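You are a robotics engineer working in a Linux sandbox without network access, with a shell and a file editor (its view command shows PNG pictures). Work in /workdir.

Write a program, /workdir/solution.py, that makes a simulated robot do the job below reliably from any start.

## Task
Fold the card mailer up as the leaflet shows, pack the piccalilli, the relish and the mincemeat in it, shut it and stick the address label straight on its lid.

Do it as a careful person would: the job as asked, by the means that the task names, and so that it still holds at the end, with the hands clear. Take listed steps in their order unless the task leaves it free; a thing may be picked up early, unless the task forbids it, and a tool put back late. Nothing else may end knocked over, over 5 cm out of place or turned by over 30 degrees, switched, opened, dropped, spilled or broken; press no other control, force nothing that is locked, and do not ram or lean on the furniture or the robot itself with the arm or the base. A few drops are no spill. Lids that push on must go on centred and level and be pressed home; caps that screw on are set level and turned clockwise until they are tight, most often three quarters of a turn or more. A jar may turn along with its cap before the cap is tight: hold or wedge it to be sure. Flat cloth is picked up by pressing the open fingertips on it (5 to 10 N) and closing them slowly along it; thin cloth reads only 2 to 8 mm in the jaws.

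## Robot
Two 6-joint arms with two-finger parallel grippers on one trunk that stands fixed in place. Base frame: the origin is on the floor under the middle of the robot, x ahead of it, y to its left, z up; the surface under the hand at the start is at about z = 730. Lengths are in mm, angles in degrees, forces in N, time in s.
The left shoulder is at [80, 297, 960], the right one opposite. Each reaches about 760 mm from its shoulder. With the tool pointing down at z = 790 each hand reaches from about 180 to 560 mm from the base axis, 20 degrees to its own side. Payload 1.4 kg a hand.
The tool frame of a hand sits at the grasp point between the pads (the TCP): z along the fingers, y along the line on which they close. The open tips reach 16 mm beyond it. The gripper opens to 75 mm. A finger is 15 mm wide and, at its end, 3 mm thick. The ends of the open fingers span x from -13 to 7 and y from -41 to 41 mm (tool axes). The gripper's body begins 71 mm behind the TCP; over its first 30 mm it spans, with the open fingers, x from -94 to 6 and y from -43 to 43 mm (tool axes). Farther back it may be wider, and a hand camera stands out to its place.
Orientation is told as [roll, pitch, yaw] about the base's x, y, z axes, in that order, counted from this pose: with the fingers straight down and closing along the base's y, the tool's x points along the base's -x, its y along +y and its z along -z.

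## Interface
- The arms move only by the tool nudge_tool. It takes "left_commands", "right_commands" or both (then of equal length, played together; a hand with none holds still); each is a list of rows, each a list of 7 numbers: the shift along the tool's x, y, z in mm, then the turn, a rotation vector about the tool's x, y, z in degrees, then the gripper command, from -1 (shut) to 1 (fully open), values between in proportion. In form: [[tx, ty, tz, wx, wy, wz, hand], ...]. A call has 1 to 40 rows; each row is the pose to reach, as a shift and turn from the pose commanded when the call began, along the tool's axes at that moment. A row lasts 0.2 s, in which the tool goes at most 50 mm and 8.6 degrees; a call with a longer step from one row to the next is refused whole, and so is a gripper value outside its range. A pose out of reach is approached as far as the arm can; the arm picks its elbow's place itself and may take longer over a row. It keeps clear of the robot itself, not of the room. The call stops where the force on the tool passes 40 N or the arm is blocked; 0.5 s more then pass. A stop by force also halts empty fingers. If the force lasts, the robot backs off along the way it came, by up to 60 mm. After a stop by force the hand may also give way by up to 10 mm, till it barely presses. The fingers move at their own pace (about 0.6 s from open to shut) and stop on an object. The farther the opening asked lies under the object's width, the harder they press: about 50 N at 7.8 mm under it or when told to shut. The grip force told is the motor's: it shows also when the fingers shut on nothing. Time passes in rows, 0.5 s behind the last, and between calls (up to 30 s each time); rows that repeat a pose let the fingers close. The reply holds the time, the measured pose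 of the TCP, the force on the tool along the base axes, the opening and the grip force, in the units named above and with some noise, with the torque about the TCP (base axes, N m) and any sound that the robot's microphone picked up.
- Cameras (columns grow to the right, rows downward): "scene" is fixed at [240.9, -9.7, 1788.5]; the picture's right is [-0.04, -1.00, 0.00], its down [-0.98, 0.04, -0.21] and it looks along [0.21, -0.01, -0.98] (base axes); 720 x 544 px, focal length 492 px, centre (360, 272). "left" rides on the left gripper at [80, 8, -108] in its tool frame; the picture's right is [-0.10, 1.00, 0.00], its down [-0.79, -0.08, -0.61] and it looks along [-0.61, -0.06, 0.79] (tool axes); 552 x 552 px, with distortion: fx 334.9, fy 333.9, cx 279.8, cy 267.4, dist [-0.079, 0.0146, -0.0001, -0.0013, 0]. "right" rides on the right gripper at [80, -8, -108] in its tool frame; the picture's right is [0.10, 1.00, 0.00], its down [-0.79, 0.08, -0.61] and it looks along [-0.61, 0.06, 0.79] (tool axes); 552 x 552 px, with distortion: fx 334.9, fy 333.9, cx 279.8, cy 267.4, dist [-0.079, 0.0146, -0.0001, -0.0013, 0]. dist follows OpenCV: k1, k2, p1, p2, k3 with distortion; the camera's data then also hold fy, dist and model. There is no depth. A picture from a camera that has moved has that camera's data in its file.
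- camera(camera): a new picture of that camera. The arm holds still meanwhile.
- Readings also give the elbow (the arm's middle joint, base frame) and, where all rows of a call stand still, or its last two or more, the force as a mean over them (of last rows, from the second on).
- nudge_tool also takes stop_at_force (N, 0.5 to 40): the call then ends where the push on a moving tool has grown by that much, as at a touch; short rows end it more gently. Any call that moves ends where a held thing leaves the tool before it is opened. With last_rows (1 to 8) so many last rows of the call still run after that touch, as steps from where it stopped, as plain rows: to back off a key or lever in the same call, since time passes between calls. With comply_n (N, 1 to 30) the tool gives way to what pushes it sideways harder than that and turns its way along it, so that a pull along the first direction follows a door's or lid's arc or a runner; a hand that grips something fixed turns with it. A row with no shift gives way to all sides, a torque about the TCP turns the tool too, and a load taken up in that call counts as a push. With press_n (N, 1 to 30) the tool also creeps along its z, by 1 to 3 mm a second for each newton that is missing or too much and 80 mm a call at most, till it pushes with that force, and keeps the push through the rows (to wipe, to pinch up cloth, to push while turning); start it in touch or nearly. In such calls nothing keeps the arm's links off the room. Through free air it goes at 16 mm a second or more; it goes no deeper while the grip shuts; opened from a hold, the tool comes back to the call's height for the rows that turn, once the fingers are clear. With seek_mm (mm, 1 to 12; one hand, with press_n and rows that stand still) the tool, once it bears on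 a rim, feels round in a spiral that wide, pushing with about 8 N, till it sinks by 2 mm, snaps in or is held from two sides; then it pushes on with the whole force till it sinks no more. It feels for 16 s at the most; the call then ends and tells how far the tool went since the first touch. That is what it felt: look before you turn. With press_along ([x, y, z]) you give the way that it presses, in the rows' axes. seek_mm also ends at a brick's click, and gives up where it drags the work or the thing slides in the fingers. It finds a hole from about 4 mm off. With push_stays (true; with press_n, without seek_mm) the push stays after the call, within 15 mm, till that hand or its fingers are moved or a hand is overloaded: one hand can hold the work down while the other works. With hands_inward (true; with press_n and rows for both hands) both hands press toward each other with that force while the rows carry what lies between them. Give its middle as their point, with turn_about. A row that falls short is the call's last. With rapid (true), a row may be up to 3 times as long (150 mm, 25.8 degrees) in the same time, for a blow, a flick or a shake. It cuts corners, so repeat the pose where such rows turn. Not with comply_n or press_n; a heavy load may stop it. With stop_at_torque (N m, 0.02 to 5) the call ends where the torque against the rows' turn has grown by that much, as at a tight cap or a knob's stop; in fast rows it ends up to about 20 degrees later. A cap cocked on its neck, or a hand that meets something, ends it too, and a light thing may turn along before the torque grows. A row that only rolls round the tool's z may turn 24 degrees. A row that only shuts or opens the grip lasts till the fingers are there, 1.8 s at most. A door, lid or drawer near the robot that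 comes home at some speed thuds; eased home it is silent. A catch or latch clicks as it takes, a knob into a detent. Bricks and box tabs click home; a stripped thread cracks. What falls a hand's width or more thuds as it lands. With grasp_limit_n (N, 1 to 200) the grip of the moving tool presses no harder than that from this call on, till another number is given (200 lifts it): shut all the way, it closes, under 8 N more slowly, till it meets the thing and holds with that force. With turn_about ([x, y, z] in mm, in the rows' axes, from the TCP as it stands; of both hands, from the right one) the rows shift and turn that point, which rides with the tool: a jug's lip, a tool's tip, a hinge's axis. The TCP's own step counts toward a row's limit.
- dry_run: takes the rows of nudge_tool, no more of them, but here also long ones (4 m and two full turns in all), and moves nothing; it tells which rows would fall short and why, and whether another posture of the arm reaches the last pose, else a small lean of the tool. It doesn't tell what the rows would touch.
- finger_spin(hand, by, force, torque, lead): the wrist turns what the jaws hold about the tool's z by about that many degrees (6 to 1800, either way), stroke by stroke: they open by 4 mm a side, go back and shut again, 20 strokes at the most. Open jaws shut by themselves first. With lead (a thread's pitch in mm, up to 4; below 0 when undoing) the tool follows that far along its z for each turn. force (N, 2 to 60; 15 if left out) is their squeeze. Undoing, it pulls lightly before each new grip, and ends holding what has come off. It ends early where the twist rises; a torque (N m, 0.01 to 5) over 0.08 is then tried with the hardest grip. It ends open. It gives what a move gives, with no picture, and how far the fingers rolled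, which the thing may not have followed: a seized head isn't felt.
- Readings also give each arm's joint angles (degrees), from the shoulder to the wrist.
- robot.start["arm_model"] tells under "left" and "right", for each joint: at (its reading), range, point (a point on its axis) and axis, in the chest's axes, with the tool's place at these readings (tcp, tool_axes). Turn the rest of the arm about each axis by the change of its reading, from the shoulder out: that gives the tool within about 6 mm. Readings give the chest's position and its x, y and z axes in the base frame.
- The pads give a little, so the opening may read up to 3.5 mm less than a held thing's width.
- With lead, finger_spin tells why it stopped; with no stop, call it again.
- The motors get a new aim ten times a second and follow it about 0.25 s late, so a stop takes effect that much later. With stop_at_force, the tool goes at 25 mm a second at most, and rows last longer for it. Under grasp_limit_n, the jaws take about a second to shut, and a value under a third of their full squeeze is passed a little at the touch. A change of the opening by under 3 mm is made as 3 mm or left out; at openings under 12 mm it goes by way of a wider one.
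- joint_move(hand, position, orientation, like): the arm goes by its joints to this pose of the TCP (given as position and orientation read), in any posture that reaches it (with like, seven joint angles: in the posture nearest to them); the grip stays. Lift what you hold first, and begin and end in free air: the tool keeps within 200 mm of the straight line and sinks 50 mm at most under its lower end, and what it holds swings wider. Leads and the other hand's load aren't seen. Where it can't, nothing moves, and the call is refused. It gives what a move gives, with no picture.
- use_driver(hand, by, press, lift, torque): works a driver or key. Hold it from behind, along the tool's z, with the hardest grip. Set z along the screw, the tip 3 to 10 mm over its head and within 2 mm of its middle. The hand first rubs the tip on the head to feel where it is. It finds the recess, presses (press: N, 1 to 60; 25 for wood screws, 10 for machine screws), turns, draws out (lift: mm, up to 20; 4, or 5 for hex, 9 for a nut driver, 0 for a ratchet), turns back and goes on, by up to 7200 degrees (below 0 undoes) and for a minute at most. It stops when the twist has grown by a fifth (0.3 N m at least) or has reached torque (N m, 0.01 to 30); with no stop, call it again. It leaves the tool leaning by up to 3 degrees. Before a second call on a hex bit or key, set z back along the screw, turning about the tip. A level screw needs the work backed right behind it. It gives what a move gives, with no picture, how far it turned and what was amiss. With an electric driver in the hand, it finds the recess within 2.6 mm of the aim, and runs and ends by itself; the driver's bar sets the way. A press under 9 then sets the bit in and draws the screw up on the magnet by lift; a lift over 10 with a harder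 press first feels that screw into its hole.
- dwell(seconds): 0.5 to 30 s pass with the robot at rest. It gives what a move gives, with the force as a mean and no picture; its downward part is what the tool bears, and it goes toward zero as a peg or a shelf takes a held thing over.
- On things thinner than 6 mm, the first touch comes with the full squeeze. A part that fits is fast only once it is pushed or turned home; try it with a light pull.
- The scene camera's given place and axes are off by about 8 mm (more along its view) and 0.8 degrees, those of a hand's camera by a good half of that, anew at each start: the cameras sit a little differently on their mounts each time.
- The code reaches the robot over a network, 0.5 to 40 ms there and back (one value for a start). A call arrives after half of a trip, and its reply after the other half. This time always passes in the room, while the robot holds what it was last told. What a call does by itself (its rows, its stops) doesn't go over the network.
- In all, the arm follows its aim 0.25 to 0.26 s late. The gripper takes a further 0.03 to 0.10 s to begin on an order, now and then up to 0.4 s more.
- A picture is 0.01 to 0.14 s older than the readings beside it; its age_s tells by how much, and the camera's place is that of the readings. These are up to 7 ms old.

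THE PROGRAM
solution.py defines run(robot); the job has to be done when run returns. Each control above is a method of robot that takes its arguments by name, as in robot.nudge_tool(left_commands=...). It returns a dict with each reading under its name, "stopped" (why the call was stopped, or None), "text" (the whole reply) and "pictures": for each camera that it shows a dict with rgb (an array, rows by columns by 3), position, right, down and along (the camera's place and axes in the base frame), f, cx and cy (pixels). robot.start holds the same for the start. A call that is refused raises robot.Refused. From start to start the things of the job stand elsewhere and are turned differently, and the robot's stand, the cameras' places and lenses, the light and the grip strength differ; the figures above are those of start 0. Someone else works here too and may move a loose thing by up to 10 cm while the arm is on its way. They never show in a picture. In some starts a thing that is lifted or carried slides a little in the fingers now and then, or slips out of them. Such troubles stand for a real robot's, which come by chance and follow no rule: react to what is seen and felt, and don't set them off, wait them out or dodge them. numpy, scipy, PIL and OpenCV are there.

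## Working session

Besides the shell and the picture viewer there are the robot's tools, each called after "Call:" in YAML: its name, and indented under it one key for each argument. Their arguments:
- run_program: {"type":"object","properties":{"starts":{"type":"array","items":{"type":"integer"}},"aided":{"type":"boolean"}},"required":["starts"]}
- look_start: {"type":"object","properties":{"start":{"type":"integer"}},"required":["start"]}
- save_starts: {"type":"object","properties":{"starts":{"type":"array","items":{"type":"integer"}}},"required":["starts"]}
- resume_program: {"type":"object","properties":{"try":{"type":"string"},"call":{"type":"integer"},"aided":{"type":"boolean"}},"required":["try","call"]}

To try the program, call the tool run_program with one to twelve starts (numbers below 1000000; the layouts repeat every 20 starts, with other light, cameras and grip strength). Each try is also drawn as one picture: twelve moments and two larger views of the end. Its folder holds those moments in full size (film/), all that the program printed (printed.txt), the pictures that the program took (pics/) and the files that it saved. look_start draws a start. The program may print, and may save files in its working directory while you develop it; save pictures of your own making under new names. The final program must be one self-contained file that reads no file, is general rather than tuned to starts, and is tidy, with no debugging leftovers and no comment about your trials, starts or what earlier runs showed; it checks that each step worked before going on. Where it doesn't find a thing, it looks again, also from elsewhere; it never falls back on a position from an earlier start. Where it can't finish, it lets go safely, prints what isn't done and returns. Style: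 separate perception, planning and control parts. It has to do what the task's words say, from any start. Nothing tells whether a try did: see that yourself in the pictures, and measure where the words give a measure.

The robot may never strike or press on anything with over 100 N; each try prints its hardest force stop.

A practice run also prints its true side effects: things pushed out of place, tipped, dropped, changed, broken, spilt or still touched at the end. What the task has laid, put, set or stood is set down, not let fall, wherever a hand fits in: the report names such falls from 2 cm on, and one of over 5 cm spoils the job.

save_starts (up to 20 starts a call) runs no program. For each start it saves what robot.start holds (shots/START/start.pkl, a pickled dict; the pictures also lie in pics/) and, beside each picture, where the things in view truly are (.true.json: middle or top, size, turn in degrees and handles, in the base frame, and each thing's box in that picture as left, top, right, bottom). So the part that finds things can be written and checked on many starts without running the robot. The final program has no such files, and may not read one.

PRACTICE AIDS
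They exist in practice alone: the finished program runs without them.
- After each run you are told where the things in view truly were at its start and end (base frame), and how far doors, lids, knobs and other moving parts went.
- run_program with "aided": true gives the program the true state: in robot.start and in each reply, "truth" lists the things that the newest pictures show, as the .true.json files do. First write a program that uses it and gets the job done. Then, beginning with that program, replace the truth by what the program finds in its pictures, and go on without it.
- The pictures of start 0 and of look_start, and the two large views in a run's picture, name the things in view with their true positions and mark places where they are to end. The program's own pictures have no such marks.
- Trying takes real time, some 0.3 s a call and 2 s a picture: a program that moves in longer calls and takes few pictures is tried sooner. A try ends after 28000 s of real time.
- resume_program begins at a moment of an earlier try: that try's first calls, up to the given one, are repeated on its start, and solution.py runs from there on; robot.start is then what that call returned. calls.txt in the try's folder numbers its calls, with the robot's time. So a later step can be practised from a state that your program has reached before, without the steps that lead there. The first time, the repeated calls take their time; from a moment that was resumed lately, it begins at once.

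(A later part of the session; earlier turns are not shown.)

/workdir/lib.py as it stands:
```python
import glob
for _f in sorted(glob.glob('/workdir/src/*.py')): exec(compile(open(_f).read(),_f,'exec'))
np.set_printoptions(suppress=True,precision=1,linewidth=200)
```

```bash
cd /workdir && ls && wc -l src/*.py x.py && cat src/a_geom.py src/b_see.py
```

```text
__pycache__
dev.py
last.sh
lay.py
lib.py
pics
runs
sh.py
shots
solution.py
src
start0
t.py
t2.py
tab.py
tab2.py
v
x.py
  298 src/a_geom.py
  250 src/b_see.py
  238 src/c_ctl.py
  612 src/d_plan.py
  426 src/e_job.py
  143 x.py
 1967 total
import math
import re
from collections import namedtuple
from functools import lru_cache

import numpy as np
import cv2
from scipy.optimize import least_squares
from scipy.sparse.csgraph import dijkstra
from scipy.spatial.transform import Rotation

# ======================================================================
# Geometry
# ======================================================================

X, Y, Z = np.eye(3)
HANDS = ("left", "right")
TOOL_DOWN = np.diag([-1.0, 1.0, -1.0])


def vec(*values):
    return np.array(values, float)


def unit(v):
    v = np.asarray(v, float)
    return v / np.linalg.norm(v)


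def turn(axis, degrees):
    return cv2.Rodrigues(unit(axis) * np.radians(degrees))[0]


def rotvec(matrix):
    return Rotation.from_matrix(matrix).as_rotvec(degrees=True)


def from_rotvec(degrees):
    return cv2.Rodrigues(np.radians(np.asarray(degrees, float)))[0]


def pose(rotation=None, position=(0, 0, 0)):
    out = np.eye(4)
    if rotation is not None:
        out[:3, :3] = rotation
    out[:3, 3] = position
    return out


def inverse(t):
    return pose(t[:3, :3].T, -t[:3, :3].T @ t[:3, 3])


def apply(t, points):
    return np.asarray(points, float) @ t[:3, :3].T + t[:3, 3]


def twist(values):
    """The pose with this shift (mm) and rotation vector (degrees)."""
    return pose(from_rotvec(values[3:6]), values[:3])


def untwist(t):
    return np.r_[t[:3, 3], rotvec(t[:3, :3])]


def about(point, axis, degrees):
    r = turn(axis, degrees)
    return pose(r, point - r @ point)


def blend(a, b, share):
    step = rotvec(a[:3, :3].T @ b[:3, :3])
    return pose(a[:3, :3] @ from_rotvec(step * share), a[:3, 3] + (b[:3, 3] - a[:3, 3]) * share)


def flat_pose(x, y, yaw, z=0.0):
    return pose(turn(Z, yaw), (x, y, z))


def heading(degrees):
    return vec(np.cos(np.radians(degrees)), np.sin(np.radians(degrees)), 0)


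def tool_axes(spin=0.0, lean=0.0, toward=0.0):
    """Fingers down, spun about the vertical, then leant so that they point toward a heading."""
    return turn(np.cross(heading(toward), Z), lean) @ turn(Z, spin) @ TOOL_DOWN


def screws(points, axes):
    """For each axis through a point, how a pose changes as it turns about that axis."""
    out = np.zeros((len(axes), 4, 4))
    out[:, :3, :3] = np.cross(np.eye(3), axes[:, None])
    out[:, :3, 3] = np.cross(points, axes)
    return out


class Kinematics:
    """Forward and inverse kinematics of one arm, from the robot's arm model."""

    JOINTS = [0, 1, 3, 4, 5, 6]
    RADII = vec(32, 32, 32, 32, 46, 40, 40, 40, 40)

    def __init__(self, model, chest):
        self.at = np.array(model["at"])[self.JOINTS]
        self.range = np.array(model["range"])[self.JOINTS]
        self.points = apply(chest, np.array(model["point"])[self.JOINTS])
        self.axes = np.array([unit(a) for a in np.array(model["axis"])[self.JOINTS] @ chest[:3, :3].T])
        self.screws = screws(self.points, self.axes)
        axes = Rotation.from_matrix(np.array(model["tool_axes"]).T).as_matrix()
        self.tool = chest @ pose(axes, model["tcp"])
        self.base, shoulder, elbow, wrist = self.points[:4]
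        centre = self.points[5] + self.axes[5] * ((self.points[4] - self.points[5]) @ self.axes[5])
        self.centre = apply(inverse(self.tool), centre)
        self.shoulder = vec(np.linalg.norm((shoulder - self.base)[:2]), shoulder[2])
        self.links = [np.linalg.norm(b - a) for a, b in ((shoulder, elbow), (elbow, wrist), (wrist, centre))]
        self.zero = self.angles(self.tool)
        self.signs = np.sign([(self.angles(self.forward(self.at + step)) - self.zero) @ step for step in np.eye(6)])

    def chain(self, q):
        """The tool's pose, and a point on each joint's axis and its direction."""
        angles = np.radians(q - self.at)[..., None, None]
        turns = np.eye(4) + np.sin(angles) * self.screws + (1 - np.cos(angles)) * (self.screws @ self.screws)
        for i in range(1, 6):
            turns[..., i, :, :] = turns[..., i - 1, :, :] @ turns[..., i, :, :]
        points, axes = (np.einsum("...kij,kj->...ki", turns[..., :3, :3], v) for v in (self.points, self.axes))
        return turns[..., 5, :, :] @ self.tool, points + turns[..., :3, 3], axes

    def forward(self, q):
        return self.chain(q)[0]

    def angles(self, t):
        """The arm's angles for tool poses, elbow up; beyond its reach the elbow's comes out below zero."""
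        upper, fore, hand = self.links
        r = t[..., :3, :3]
        dx, dy, dz = (r @ self.centre + t[..., :3, 3] - (self.base[0], self.base[1], self.shoulder[1])).T
        swing = np.arctan2(dy, dx)
        c, s = np.cos(swing), np.sin(swing)
        side = c * r[..., 1, :].T - s * r[..., 0, :].T
        pitch = np.arctan2(c * r[..., 0, 2] + s * r[..., 1, 2], -r[..., 2, 2])
        far = np.hypot(dx, dy) - self.shoulder[0] - hand * np.sin(pitch)
        high = dz + hand * np.cos(pitch)
        bend = (far * far + high * high - upper * upper - fore * fore) / (2 * upper * fore)
        elbow = np.arccos(np.clip(bend, -1, 1)) + np.minimum(1 - bend, 0)
        raised = np.arctan2(high, far) + np.arctan2(fore * np.sin(elbow), upper + fore * np.cos(elbow))
        return np.degrees([swing, raised, elbow, pitch - raised + elbow, np.arcsin(np.clip(side[2], -1, 1)),
                           np.arctan2(side[0], side[1])]).T

    def solve(self, t):
        return self.at + self.signs * (self.angles(t) - self.zero)

    def slack(self, q):
        """Degrees to the nearest joint limit; a nearly straight or tightly folded elbow counts as one."""
        elbow = q[..., 2]
        return np.minimum(np.minimum(q - self.range[:, 0], self.range[:, 1] - q).min(-1),
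                          np.minimum(elbow - 22, 160 - elbow))

    def forearm(self, t):
        """The middles of balls (see RADII) that stand for the wrist, its motor and the forearm, for each tool pose."""
        swing, raised, elbow, wrist = np.radians(self.angles(t)).T[:4, :, None]
        slope, pitch = raised - elbow, wrist + raised - elbow
        ahead = np.cos(swing) * X + np.sin(swing) * Y
        centre = t[:, :3, :3] @ self.centre + t[:, :3, 3]
        up, out = Z * np.cos(pitch) - ahead * np.sin(pitch), Z * np.sin(pitch) + ahead * np.cos(pitch)
        joint, along = centre + self.links[2] * up, ahead * np.cos(slope) + Z * np.sin(slope)
        return np.stack([centre, centre + 36 * out, centre + 70 * out, centre + 37 * up - 10 * out]
                        + [joint - back * along for back in (-8, 50, 100, 160, 220)], 1)

    def weight(self, q):
        """The torque of the arm's own weight on each joint (N m), roughly."""
        tool, points, axes = self.chain(q)
        masses = ((0.8, apply(tool, (-44, 0, -90)), 6), (0.4, points[4], 4),
                  (1.0, points[2:4].mean(0), 3), (1.4, points[1:3].mean(0), 2))
        torque = np.zeros(6)
        for mass, place, count in masses:
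            arms = place - points[:count]
            torque[:count] += 0.00981 * mass * (axes[:count, 1] * arms[:, 0] - axes[:count, 0] * arms[:, 1])
        return torque


# ----------------------------------------------------------------------
# The mailer: its origin is the middle of its floor's upper face, x points to the lid, y to the left
# ----------------------------------------------------------------------

THICK = 3.0
SIDES = {"left": 1, "right": -1}


def other_side(side):
    return "left" if side == "right" else "right"


def mirrored(half):
    half = np.array(half, float)
    return np.vstack([half, half[::-1] * (1, -1)])


def lift(points, z=0.0):
    return np.c_[points, np.full(len(points), z)]


def along_outline(outline, spacing, shortest=0.0):
    """Points along a closed outline, and its direction at each."""
    points, tangents = [], []
    for a, b in zip(outline, np.roll(outline, -1, 0)):
        length = np.linalg.norm(b - a)
        if length > max(shortest, 1e-6):
            count = max(1, int(length / spacing))
            share = (np.arange(count) + 0.5) / count
            points.append(a + share[:, None] * (b - a))
            tangents.append(np.tile((b - a) / length, (count, 1)))
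    return np.vstack(points), np.vstack(tangents)


class Panel:
    """A piece of the blank, as it lies flat, and the crease by which it hangs on its parent."""

    def __init__(self, parent, crease, outward, outline):
        self.parent, self.outward = parent, np.asarray(outward, float)
        self.hinge = self.outward * crease - Z * THICK / 2
        self.axis = np.cross(self.outward, Z)
        self.outline = np.array(outline, float)
        low, high = self.outline.min(0), self.outline.max(0)
        grid = np.mgrid[low[0] + 6:high[0]:13, low[1] + 6:high[1]:13].reshape(2, -1).T
        self.cloud = lift(np.vstack([along_outline(self.outline, 7.0)[0], grid[self.covers(grid)]]), -THICK / 2)

    def covers(self, points):
        a, b = self.outline, np.roll(self.outline, -1, 0)
        x, y = points[:, :1], points[:, 1:2]
        beside = (a[:, 1] > y) != (b[:, 1] > y)
        cut = a[:, 0] + (y - a[:, 1]) * (b[:, 0] - a[:, 0]) / np.where(a[:, 1] == b[:, 1], 1, b[:, 1] - a[:, 1])
        return np.sum(beside & (x < cut), 1) % 2 == 1


def cut_panels():
    ear = np.array([(52.9, 87.4), (52.9, 130), (58.3, 134.3), (86.1, 134.3), (100.5, 109.3), (102, 87.4)])
    wing = np.array([(106, 79), (108.1, 86.9), (111.4, 93.8), (117.3, 101.2), (126.4, 109.3), (137.3, 116.6),
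                     (148.5, 122.9), (181.4, 122.9), (196.9, 79)])
    outer = mirrored([(90.7, 52.7), (143.8, 52.7)])[:, ::-1]
    top = mirrored([(143.8, 48.9), (150.6, 48.5)])[:, ::-1]
    inner = mirrored([(150.6, 48.5), (200.7, 45.7), (200.7, 9.5), (203.6, 9)])[:, ::-1]
    panels = {
        "base": Panel(None, 0, X, mirrored([(-51.5, 90.7), (51.5, 90.7)])),
        "front wall": Panel("base", 51.5, -X, mirrored([(-93.7, 0.1), (-95, 5), (-98.8, 8.9), (-104, 10.3),
                                                        (-104, 87.7), (-51.5, 87.7)])),
        "back wall": Panel("base", 51.5, X, mirrored([(51.5, 87.7), (104, 87.7)])),
        "lid": Panel("back wall", 104, X, mirrored([(104, 79.5), (202, 79.5)])),
        "tuck flap": Panel("lid", 202, X, mirrored([(202, 74.7), (227.9, 74.7), (235.8, 73.2), (243.1, 68.4),
                                                    (248.1, 61.2), (249.7, 52.4)]))}
    for side, s in SIDES.items():
        panels[side + " front ear"] = Panel("front wall", 87.4, s * Y, ear * (-1, s))
        panels[side + " back ear"] = Panel("back wall", 87.4, s * Y, ear * (1, s))
        panels[side + " lid wing"] = Panel("lid", 79, s * Y, wing * (1, s))
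        panels[side + " outer wall"] = Panel("base", 90.7, s * Y, outer * (1, s))
        panels[side + " wall top"] = Panel(side + " outer wall", 143.8, s * Y, top * (1, s))
        panels[side + " inner wall"] = Panel(side + " wall top", 150.6, s * Y, inner * (1, s))
    return panels


PANELS = cut_panels()

JARS = ("piccalilli", "relish", "mincemeat")
JAR_RADIUS, JAR_HEIGHT = 21.0, 38.0
JAR_POINTS = np.array([radius * heading(h) + z * Z for h in range(0, 360, 24)
                       for radius, z in ((JAR_RADIUS, 20), (JAR_RADIUS, JAR_HEIGHT), (13, JAR_HEIGHT))])


class Mailer:
    """The mailer's place, the angles of its creases, and the spots of its floor on which jars stand."""

    contents = ()

    def __init__(self, place, angles=None, contents=()):
        self.place, self.contents = place, contents
        self.angles = {**dict.fromkeys(PANELS, 0.0), **(angles or {})}
        self.frames = {"base": place}
        for name, panel in list(PANELS.items())[1:]:
            self.frames[name] = self.frames[panel.parent] @ about(panel.hinge, panel.axis, self.angles[name])

    def bent(self, angles):
        return Mailer(self.place, {**self.angles, **angles}, self.contents)

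    def moved(self, place):
        return Mailer(place, self.angles, self.contents)

    def point(self, name, *flat):
        return apply(self.frames[name], flat)

    def direction(self, name, flat):
        return self.frames[name][:3, :3] @ flat

    def cloud(self, without=()):
        return np.vstack([apply(self.frames[name], panel.cloud) for name, panel in PANELS.items() if name not in without]
                         + [apply(self.place, JAR_POINTS + (*spot, 0)) for spot in self.contents])

    def on_face(self, name, *flat):
        """A point of a panel's outer face, and the direction in which a push there folds the panel."""
        return self.point(name, *flat, -THICK), self.direction(name, Z)


# ======================================================================
# Perception
# ======================================================================

class View:
    """A picture with its lens and the place of its camera."""

    def __init__(self, data):
        self.rgb = np.asarray(data["rgb"])
        self.f = vec(data["f"], data.get("fy", data["f"]))
        self.centre = vec(data["cx"], data["cy"]) - 0.5
        self.dist = np.array(data.get("dist", np.zeros(5)), float)
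        axes = np.array([data["right"], data["down"], data["along"]], float).T
        self.given = pose(Rotation.from_matrix(axes).as_matrix(), data["position"])
        self.pose = self.given
        self.image = cv2.GaussianBlur(self.rgb.astype(np.float32), (0, 0), 0.7)

    def project(self, points, camera=None):
        """Pixels of points in the room; those out of sight come far outside the picture."""
        p = apply(inverse(self.pose if camera is None else camera), points)
        depth = np.maximum(p[..., 2], 1e-3)
        x, y = p[..., 0] / depth, p[..., 1] / depth
        r2 = np.minimum(x * x + y * y, 4.0)
        k1, k2, p1, p2, k3 = self.dist
        gain = 1 + r2 * (k1 + r2 * (k2 + r2 * k3))
        u = x * gain + 2 * p1 * x * y + p2 * (r2 + 2 * x * x)
        v = y * gain + p1 * (r2 + 2 * y * y) + 2 * p2 * x * y
        pixels = np.stack([u, v], -1) * self.f + self.centre
        return np.where((p[..., 2:] > 15) & (r2[..., None] < 4), pixels, -1e4)

    def rays(self, pixels):
        lens = np.array([[self.f[0], 0, self.centre[0]], [0, self.f[1], self.centre[1]], [0, 0, 1]])
        flat = cv2.undistortPoints(np.asarray(pixels, float).reshape(-1, 1, 2), lens, self.dist)[:, 0]
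        return np.c_[flat, np.ones(len(flat))] @ self.pose[:3, :3].T

    def on_level(self, pixels, z):
        rays = self.rays(pixels)
        return self.pose[:3, 3] + rays * ((z - self.pose[2, 3]) / rays[:, 2:])

    def inside(self, pixels, margin=2):
        h, w = self.rgb.shape[:2]
        return np.all((pixels >= margin) & (pixels <= vec(w - 1, h - 1) - margin), -1)

    def sample(self, pixels, image=None):
        p = np.asarray(pixels, np.float32)
        grid = p.reshape(-1, 1, 2) if p.ndim == 2 else p
        out = cv2.remap(self.image if image is None else image, grid[..., 0].copy(), grid[..., 1].copy(),
                        cv2.INTER_LINEAR)
        return out[:, 0] if p.ndim == 2 else out


def is_green(rgb):
    r, g, b = np.moveaxis(rgb + 4.0, -1, 0)
    return (g > 1.12 * r) & (g > 1.0 * b) & (g > 22)


def is_card(rgb):
    r, g, b = np.moveaxis(rgb + 4.0, -1, 0)
    return (r > 1.0 * g) & (r < 1.5 * g) & (g > 1.08 * b) & (g < 2.0 * b) & (r > 100)


BLANK = mirrored([(-93.7, 0.1), (-95, 5), (-98.8, 8.9), (-104, 10.3), (-104, 88), (-102, 88.1), (-100.5, 109.3),
                  (-86.1, 134.3), (-58.3, 134.3), (-52.9, 130), (-52.7, 143.8), (-48.9, 143.9), (-45.7, 200.7),
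                  (-9.5, 200.7), (-9, 203.6), (9, 203.6), (9.5, 200.7), (45.7, 200.7), (48.9, 143.9), (52.7, 143.8),
                  (52.9, 130), (58.3, 134.3), (86.1, 134.3), (100.5, 109.3), (102, 87.4), (108.1, 86.9),
                  (111.4, 93.8), (117.3, 101.2), (126.4, 109.3), (137.3, 116.6), (148.5, 122.9), (181.4, 122.9),
                  (196.4, 80.5), (202, 80), (202, 74.7), (227.9, 74.7), (235.8, 73.2), (243.1, 68.4),
                  (248.1, 61.2), (249.7, 52.4)])


def find_blank(view, z, centre, reach, yaws, cell=3.0):
    """The flat blank's pose on the level z, by matching its shape; and the share of it that agrees."""
    half = int((reach + 290) / cell)
    steps = np.arange(-half, half + 1) * cell
    gx, gy = np.meshgrid(centre[0] + steps, centre[1] + steps, indexing="ij")
    colours = view.sample(view.project(np.stack([gx, gy, np.full_like(gx, z)], -1)))
    card, green = is_card(colours).astype(np.float32), is_green(colours).astype(np.float32)
    size = int(290 / cell)
    best = (-np.inf, None)
    for yaw in yaws:
        shape = np.zeros((2 * size + 1, 2 * size + 1), np.uint8)
        corners = (BLANK @ turn(Z, yaw)[:2, :2].T / cell + size)[:, ::-1]
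        cv2.fillPoly(shape, [np.round(corners * 16).astype(np.int32)], 1, shift=4)
        disc = cv2.getStructuringElement(cv2.MORPH_ELLIPSE, (11, 11))
        rim = (cv2.dilate(shape, disc) - shape).astype(np.float32)
        hem = (shape - cv2.erode(shape, disc)).astype(np.float32)
        score = (cv2.matchTemplate(green, rim - shape, cv2.TM_CCORR)
                 + cv2.matchTemplate(card, hem - rim, cv2.TM_CCORR)) / (rim.sum() + hem.sum())
        i, j = np.unravel_index(score.argmax(), score.shape)
        if score[i, j] > best[0]:
            best = (score[i, j], flat_pose(gx[i + size, j + size], gy[i + size, j + size], yaw, z))
    return best[1], best[0]


def card_edges(view, points, tangents, outward, camera, reach):
    """Where card meets the green board near these model points: (indices, pixels, normals)."""
    pixels = view.project(points, camera)
    along = view.project(points + 0.5 * tangents, camera) - pixels
    normals = along[:, ::-1] * (1, -1) / np.maximum(np.linalg.norm(along, axis=1), 1e-9)[:, None]
    normals *= np.sign(np.sum(normals * (view.project(points + 0.5 * outward, camera) - pixels), 1))[:, None]
    steps = np.arange(-reach - 6, reach + 6.1, 0.5)
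    lines = pixels[:, None] + steps[None, :, None] * normals[:, None]
    colours = view.sample(lines)
    red = colours[..., 0]
    drop = red[:, 10:-14] - red[:, 14:-10]
    good = is_card(colours[:, 6:-18]) & is_green(colours[:, 24:]) & view.inside(lines[:, 12:-12], 6)
    merit = np.where(good, drop * (1 - 0.3 * np.abs(steps[12:-12]) / reach), 0)
    merit[:, [0, -1]] = 0
    at = merit.argmax(1)
    rows = np.flatnonzero((merit.max(1) > 12) & (at > 0))
    at = at[rows]
    a, b, c = drop[rows, at - 1], drop[rows, at], drop[rows, at + 1]
    peak = (b >= a) & (b >= c)
    offset = steps[12:-12][at] + 0.25 * (a - c) / np.minimum(a - 2 * b + c, -1e-6)
    rows = rows[peak]
    return rows, pixels[rows] + offset[peak, None] * normals[rows], normals[rows]


def fit_camera_to_blank(view, blank, camera):
    """The camera's pose that lays the blank's outline on the picture, with the edges used."""
    flat, direction = along_outline(BLANK, 4.0, 6.0)
    points = apply(blank, lift(flat))
    tangents = lift(direction) @ blank[:3, :3].T
    outward = np.cross(Z, tangents)
    for reach in (22, 12, 6, 3):
        rows, pixels, normals = card_edges(view, points, tangents, outward, camera, reach)
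        if len(rows) < 40:
            return None

        def misfit(x):
            off = np.sum((view.project(points[rows], camera @ twist(x)) - pixels) * normals, 1)
            return np.r_[off, x[:3] / 60, x[3:] / 12]

        fit = least_squares(misfit, np.zeros(6), loss="soft_l1", f_scale=reach / 8)
        camera = camera @ twist(fit.x)
    return camera, points[rows], pixels, normals, fit.fun[:-6]


def finger_tip(views, mount, guess):
    """The pixel of an open finger's end, from pictures in which card or board lies behind it."""
    view = views[0]
    centre = view.project(guess, mount)
    ahead = unit(centre - view.project(guess - 12 * Z, mount))
    across = ahead[::-1] * (1, -1)
    steps = np.arange(-30, 30.1, 0.25)
    grid = centre + steps[:, None, None] * ahead + steps[None, :, None] * across
    found = []
    for view in views:
        colours = view.sample(grid)
        behind = np.median(colours[-40:].reshape(-1, 3), 0)
        finger = ~(is_card(colours) | is_green(colours))
        if finger[-40:].mean() > 0.03 or not 0.1 < finger[:40].mean() < 0.8:
            continue
        _, parts = cv2.connectedComponents(cv2.morphologyEx(finger.astype(np.uint8), cv2.MORPH_OPEN, np.ones((9, 9))))
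        part = parts == np.bincount(parts[:20].ravel())[1:].argmax() + 1 if parts[:20].any() else None
        if part is None:
            continue
        end = np.flatnonzero(part.any(1))[-1]
        if not 40 < end < len(steps) - 40 or part[end - 20:end].sum(1).max() > 48:
            continue
        middle = int(np.nonzero(part[end - 14:end - 4])[1].mean())
        line = colours[end - 20:end + 24, middle - 2:middle + 3].mean(1)
        inner, outer = line[:6].mean(0), line[-6:].mean(0)
        if np.linalg.norm(inner - outer) < 25:
            continue
        reach = ((line - outer) @ (inner - outer)).sum() / np.sum((inner - outer) ** 2)
        band = colours[end - 14:end - 4, max(middle - 28, 0):middle + 29].mean(0)
        weight = np.linalg.norm(band - outer, axis=1) > 0.5 * np.linalg.norm(inner - outer)
        side = steps[max(middle - 28, 0) + np.flatnonzero(weight)].mean()
        found.append(centre + (steps[end - 20] + 0.25 * reach) * ahead + side * across)
    return np.median(found, 0) if found else None


class Calibration:
    """Where a hand truly is, given its joints' readings and the side on which their play lies."""

    GIVE = vec(0.065, 0.065, 0.065, 0.52, 0.52, 0.52)
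    PRIOR = np.r_[[0] * 12, GIVE, -0.18, -0.06, -0.04, -0.08, -0.1, -0.15, [0] * 6]
    SPREAD = np.r_[[3.5] * 3, [0.4] * 3, [2.0] * 6, 0.5 * GIVE, [0.08] * 6, [6.0] * 3, [0.8] * 3]
    PIVOT = pose(None, (350, 0, 780))
    FINGER_ENDS = (vec(4.5, -38.5, 16.5), vec(4.5, 38.5, 16.5))

    def __init__(self, kin, mount):
        self.kin, self.given_mount = kin, mount
        self.sightings, self.ends = [], None
        self.set(self.PRIOR)

    def set(self, x):
        self.x = x
        self.mount = self.given_mount @ twist(x[:6])
        self.offset, self.sag, self.play = x[6:12], x[12:18], x[18:24]
        self.stand = self.PIVOT @ twist(x[24:]) @ inverse(self.PIVOT)

    def link_angles(self, q, lead, weight=None):
        return q + self.offset + self.sag * (self.kin.weight(q) if weight is None else weight) + self.play * lead

    def motor_angles(self, q, lead):
        return q - self.offset - self.sag * self.kin.weight(q) - self.play * lead

    def tool(self, links):
        return self.stand @ self.kin.forward(links)

    def solve(self, tool):
        return self.kin.solve(inverse(self.stand) @ tool)

    def add(self, view, q, lead, blank):
        """Takes in a picture of the flat blank; tells whether the blank was found in it."""
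        seen, score = find_blank(view, blank[2, 3], blank[:2, 3], 70, np.arange(-10, 10.1, 2.5) + yaw_of(blank))
        fit = fit_camera_to_blank(view, np.eye(4), inverse(seen) @ view.pose) if score > 0.15 else None
        if fit is None or len(fit[1]) < 70 or np.std(fit[4]) > 0.45:
            return False
        camera, points, pixels, normals, misfit = fit
        slopes = np.array([np.sum((view.project(points, camera @ twist(step)) - pixels) * normals, 1) - misfit
                           for step in 0.01 * np.eye(6)]).T / 0.01
        doubt = np.linalg.inv(slopes.T @ slopes * 375 / len(points)) + np.diag([0.09] * 3 + [0.0025] * 3)
        self.sightings.append((q, lead, self.kin.weight(q), inverse(camera), np.linalg.cholesky(np.linalg.inv(doubt)).T))
        return True

    def misfit(self, x, blank):
        self.set(x)
        back = inverse(blank)
        parts = [scale @ untwist(seen @ back @ self.tool(self.link_angles(q, lead, weight)) @ self.mount)
                 for q, lead, weight, seen, scale in self.sightings]
        if self.ends is not None:
            view, pixels = self.ends
            parts.append((view.project(np.array(self.FINGER_ENDS), self.mount) - pixels).ravel() / 0.25)
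        return np.concatenate(parts + [(x - self.PRIOR) / self.SPREAD])


def yaw_of(t):
    return math.degrees(math.atan2(t[1, 0], t[0, 0]))


def calibrate(calibrations, blank):
    """Fits the hands' calibrations to their sightings; returns the blank's pose that goes with them."""
    size = len(Calibration.PRIOR)

    def placed(x):
        return blank @ flat_pose(*x[:3])

    def misfit(x):
        return np.concatenate([x[:3] / (20, 20, 2)] + [c.misfit(x[3 + i * size:3 + (i + 1) * size], placed(x))
                                                       for i, c in enumerate(calibrations)])

    x = least_squares(misfit, np.r_[0, 0, 0, np.concatenate([c.x for c in calibrations])], max_nfev=8).x
    x = least_squares(misfit, x, loss="soft_l1", f_scale=1.5, max_nfev=12).x
    misfit(x)
    return placed(x)
```

```bash
cd /workdir && cat src/c_ctl.py
```

```text
# ======================================================================
# Control
# ======================================================================

class Trouble(Exception):
    """A step that could not be done."""


class Arm:
    """One arm: turns wanted true poses into commands that allow for its errors and its joints' friction."""

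    FRICTION = vec(0.38, 0.87, 0.9, 0.76, 0.7, 0.55)
    STIFFNESS = np.radians([80, 80, 80, 10, 10, 10])

    def __init__(self, hand, start):
        self.hand = hand
        self.side = 1 if hand == "left" else -1
        chest = pose(np.array(start["chest axes"]).T, start["chest position"])
        self.kin = Kinematics(start["arm_model"][hand], chest)
        self.note(start)
        self.cal = Calibration(self.kin, inverse(self.read) @ View(start["pictures"][hand]).given)
        self.opening = 75.0
        self.tip = vec(0, 0, 16)
        self.bias = vec(0, -0.05, -0.22, -0.05, 0, 0)
        self.unsure = False
        self.restart()

    def note(self, reply):
        h = self.hand
        axes = Rotation.from_euler("xyz", reply[h + "_orientation"], degrees=True).as_matrix() @ TOOL_DOWN
        self.read = pose(axes, reply[h + "_position"])
        self.q = self.kin.solve(self.read)
        self.width = reply[h + "_width"]
        self.force = np.array(reply[h + "_ft_force"])

    def restart(self):
        """Goes on from where the arm stands."""
        self.told, self.way, self.trim = self.read, np.zeros(6), np.zeros(6)
        self.wanted, self.push = self.pose, np.zeros(3)

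    @property
    def lag(self):
        return self.kin.solve(self.told) - self.q - self.bias

    @property
    def lead(self):
        return np.tanh(self.lag / 0.3)

    @property
    def links(self):
        effort = self.STIFFNESS * (self.lag - np.clip(self.lag, -self.FRICTION, self.FRICTION))
        return self.cal.link_angles(self.q, self.lead) - self.cal.GIVE * effort

    @property
    def pose(self):
        return self.cal.tool(self.links)

    @property
    def at(self):
        return apply(self.pose, self.tip)

    def effort(self, links, push):
        """The joints' torques with which the fingertip exerts this force."""
        tool, points, axes = self.kin.chain(links)
        tip = tool[..., :3, :3] @ self.tip + tool[..., :3, 3]
        return np.sum(axes * np.cross(tip[..., None, :] - points, push), -1) / 1000

    def straining(self, tools, push):
        """These poses, and those toward which the arm strains while it exerts a force there."""
        links = self.cal.solve(tools)
        return np.array([tools, self.cal.tool(links + self.effort(links, push) / self.STIFFNESS)])

    def command(self, tool, push):
        links = self.cal.solve(tool)
        if self.kin.slack(self.cal.motor_angles(links, 0)) < 0:
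            raise Trouble(f"the {self.hand} hand cannot reach {np.round(tool[:3, 3])}")
        self.way = np.clip(self.way + (links - self.cal.solve(self.wanted)) / 0.1, -1, 1)
        self.wanted, self.push = tool, push
        effort = self.effort(links, push)
        lag = self.FRICTION * self.way + effort / self.STIFFNESS
        motors = self.cal.motor_angles(links, np.tanh(lag / 0.3)) + self.cal.GIVE * effort
        return self.kin.forward(motors + lag + self.bias + self.trim)

    def insist(self):
        """Adds to the coming commands what the joints lack under a load."""
        limit = vec(3, 3, 3, 10, 10, 5)
        self.trim = np.clip(self.trim + self.cal.solve(self.wanted) - self.links, -limit, limit)

    @property
    def miss(self):
        """How far the fingertip is from where it should be."""
        return self.at - apply(self.wanted, self.tip)

    def correct(self):
        """Alters the next command so that each joint makes up what it lacks."""
        lack = self.cal.solve(self.wanted) - self.links
        along = (lack * self.way > 0) & (np.abs(self.way) > 0.9)
        fix = np.abs(lack) > vec(0.06, 0.06, 0.08, 0.12, 0.15, 0.3)
        self.trim = np.clip(np.where(fix, np.where(along, self.trim + lack, 0), self.trim), -0.8, 0.8)
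        self.way = np.where(fix, np.sign(lack), self.way)


def straight(start, poses, step=30.0, swing=6.0):
    out = []
    for goal in poses:
        gap = untwist(inverse(start) @ goal)
        count = int(max(np.linalg.norm(gap[:3]) / step, np.linalg.norm(gap[3:]) / swing)) + 1
        out += [blend(start, goal, (i + 1) / count) for i in range(count)]
        start = goal
    return out


def by_joints(arm, start, goal):
    a, b = arm.cal.solve(start), arm.cal.solve(goal)
    count = int(np.abs(b - a).max() / 4) + 1
    return straight(start, [arm.cal.tool(a + (b - a) * (i + 1) / count) for i in range(count)], 35.0, 7.0)


class Rig:
    """Both arms and the cameras."""

    def __init__(self, robot):
        self.robot = robot
        self.arms = {hand: Arm(hand, robot.start) for hand in HANDS}
        self.left, self.right = self.arms["left"], self.arms["right"]
        self.reply, self.clicks = robot.start, 0

    def other(self, arm):
        return self.right if arm is self.left else self.left

    def note(self, reply):
        self.reply = reply
        self.clicks += "click" in reply["text"]
        for arm in self.arms.values():
            arm.note(reply)
        return reply

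    def look(self, arm):
        self.shot = self.robot.camera(camera=arm.hand)
        view = View(self.shot["pictures"][arm.hand])
        view.pose = arm.pose @ arm.cal.mount
        return view

    def send(self, commands, **options):
        """Runs lists of commanded poses, one for each arm, row by row together; tells the row that failed, if any."""
        count = max(len(c) for c in commands.values())
        for first in range(0, count, 40):
            rows = {}
            for arm, poses in commands.items():
                part = [poses[min(i, len(poses) - 1)] for i in range(first, min(first + 40, count))]
                rows[arm.hand + "_commands"] = [[*map(float, untwist(inverse(arm.told) @ t)), float(arm.opening / 37.5 - 1)]
                                                for t in part]
                arm.told = part[-1]
            reply = self.note(self.robot.nudge_tool(**rows, **options))
            if reply["stopped"] or "out of reach" in reply["text"]:
                for arm in self.arms.values() if reply["stopped"] else commands:
                    arm.restart()
                    arm.unsure = True
                row = re.search(r"row (\d+)", reply["text"])
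                return first + (int(row[1]) - 1 if row else 0)
        return None

    def anchor(self, arm):
        """After a call that ended early, gives the arm a command that is known again."""
        here = arm.read
        angles = Rotation.from_matrix(here[:3, :3] @ TOOL_DOWN).as_euler("xyz", degrees=True)
        try:
            self.note(self.robot.joint_move(hand=arm.hand, position=here[:3, 3].tolist(), orientation=angles.tolist()))
        except self.robot.Refused:
            return
        arm.told, arm.unsure = here, False

    def play(self, paths, pushes=None, rest=2, tries=3, **options):
        """Moves arms along lists of true poses, together; pushes lists the force to exert at each."""
        for arm in paths:
            if arm.unsure:
                self.anchor(arm)
        before = {arm: (arm.wanted, arm.way, arm.push) for arm in self.arms.values()}
        pushes = {**{arm: np.zeros((len(path), 3)) for arm, path in paths.items()}, **(pushes or {})}
        try:
            commands = {arm: [arm.command(*aim) for aim in zip(path, pushes[arm])] for arm, path in paths.items()}
        except Trouble:
            for arm, state in before.items():
                arm.wanted, arm.way, arm.push = state
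            raise
        count = max(len(c) for c in commands.values())
        even, sources = {arm: [] for arm in commands}, []
        last = {arm: arm.told for arm in commands}
        for i in range(count + rest):
            goals = {arm: c[min(i, len(c) - 1)] for arm, c in commands.items()}
            split = max(len(straight(last[arm], [goals[arm]], 48.0, 8.4)) for arm in goals)
            for arm in goals:
                even[arm] += [blend(last[arm], goals[arm], (k + 1) / split) for k in range(split)]
            sources += [i] * split
            last = goals
        failed = self.send(even, **options)
        if failed is None or not self.reply["stopped"]:
            return failed is None
        for arm in set(before) - set(paths) if tries > 1 else ():
            self.play({arm: [before[arm][0]]}, {arm: [before[arm][2]]}, tries=1)
        left = [{arm: rows[min(sources[failed], len(rows) - 1):] for arm, rows in d.items()} for d in (paths, pushes)]
        return tries > 1 and self.play(*left, rest, tries - 1, **options)

    def move(self, arm, *poses, step=25.0, swing=6.0, width=None, push=(0, 0, 0), **options):
        arm.opening = arm.opening if width is None else width
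        path = straight(arm.wanted, poses, step, swing)
        path += path[-1:] * (int(np.linalg.norm(arm.push - push) / 3) + 1 - len(path))
        return self.play({arm: path}, {arm: np.linspace(arm.push, push, len(path) + 1)[1:]}, **options)

    def drive(self, arm, tools, pushes, step=12.0, swing=6.0, **options):
        """Moves the fingertip through poses, exerting a force at each."""
        path, forces = [], []
        for before, tool, old, push in zip([arm.wanted] + list(tools), tools, [arm.push] + list(pushes), pushes):
            gap = untwist(inverse(before) @ tool)
            far = np.linalg.norm(apply(tool, arm.tip) - apply(before, arm.tip))
            count = int(max(far / step, np.linalg.norm(gap[3:]) / swing, np.linalg.norm(push - old) / 3)) + 1
            ends = [t @ pose(None, arm.tip) for t in (before, tool)]
            path += [blend(*ends, (i + 1) / count) @ pose(None, -arm.tip) for i in range(count)]
            forces += list(np.linspace(old, push, count + 1)[1:])
        return self.play({arm: path}, {arm: forces}, **{"rest": 1, **options})

    def travel(self, arm, goal):
        return self.play({arm: by_joints(arm, arm.wanted, goal)})

    def settle(self, arm, within=0.8):
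        """Brings a free hand closer to the pose wanted."""
        for _ in range(3):
            if np.linalg.norm(arm.pose[:3, 3] - arm.wanted[:3, 3]) < within:
                break
            arm.correct()
            self.play({arm: [arm.wanted]})
        arm.trim = arm.trim * 0.5

    def grip(self, arm, width, rows=3, **options):
        arm.opening = width
        self.send({arm: [arm.told] * rows}, **options)
```

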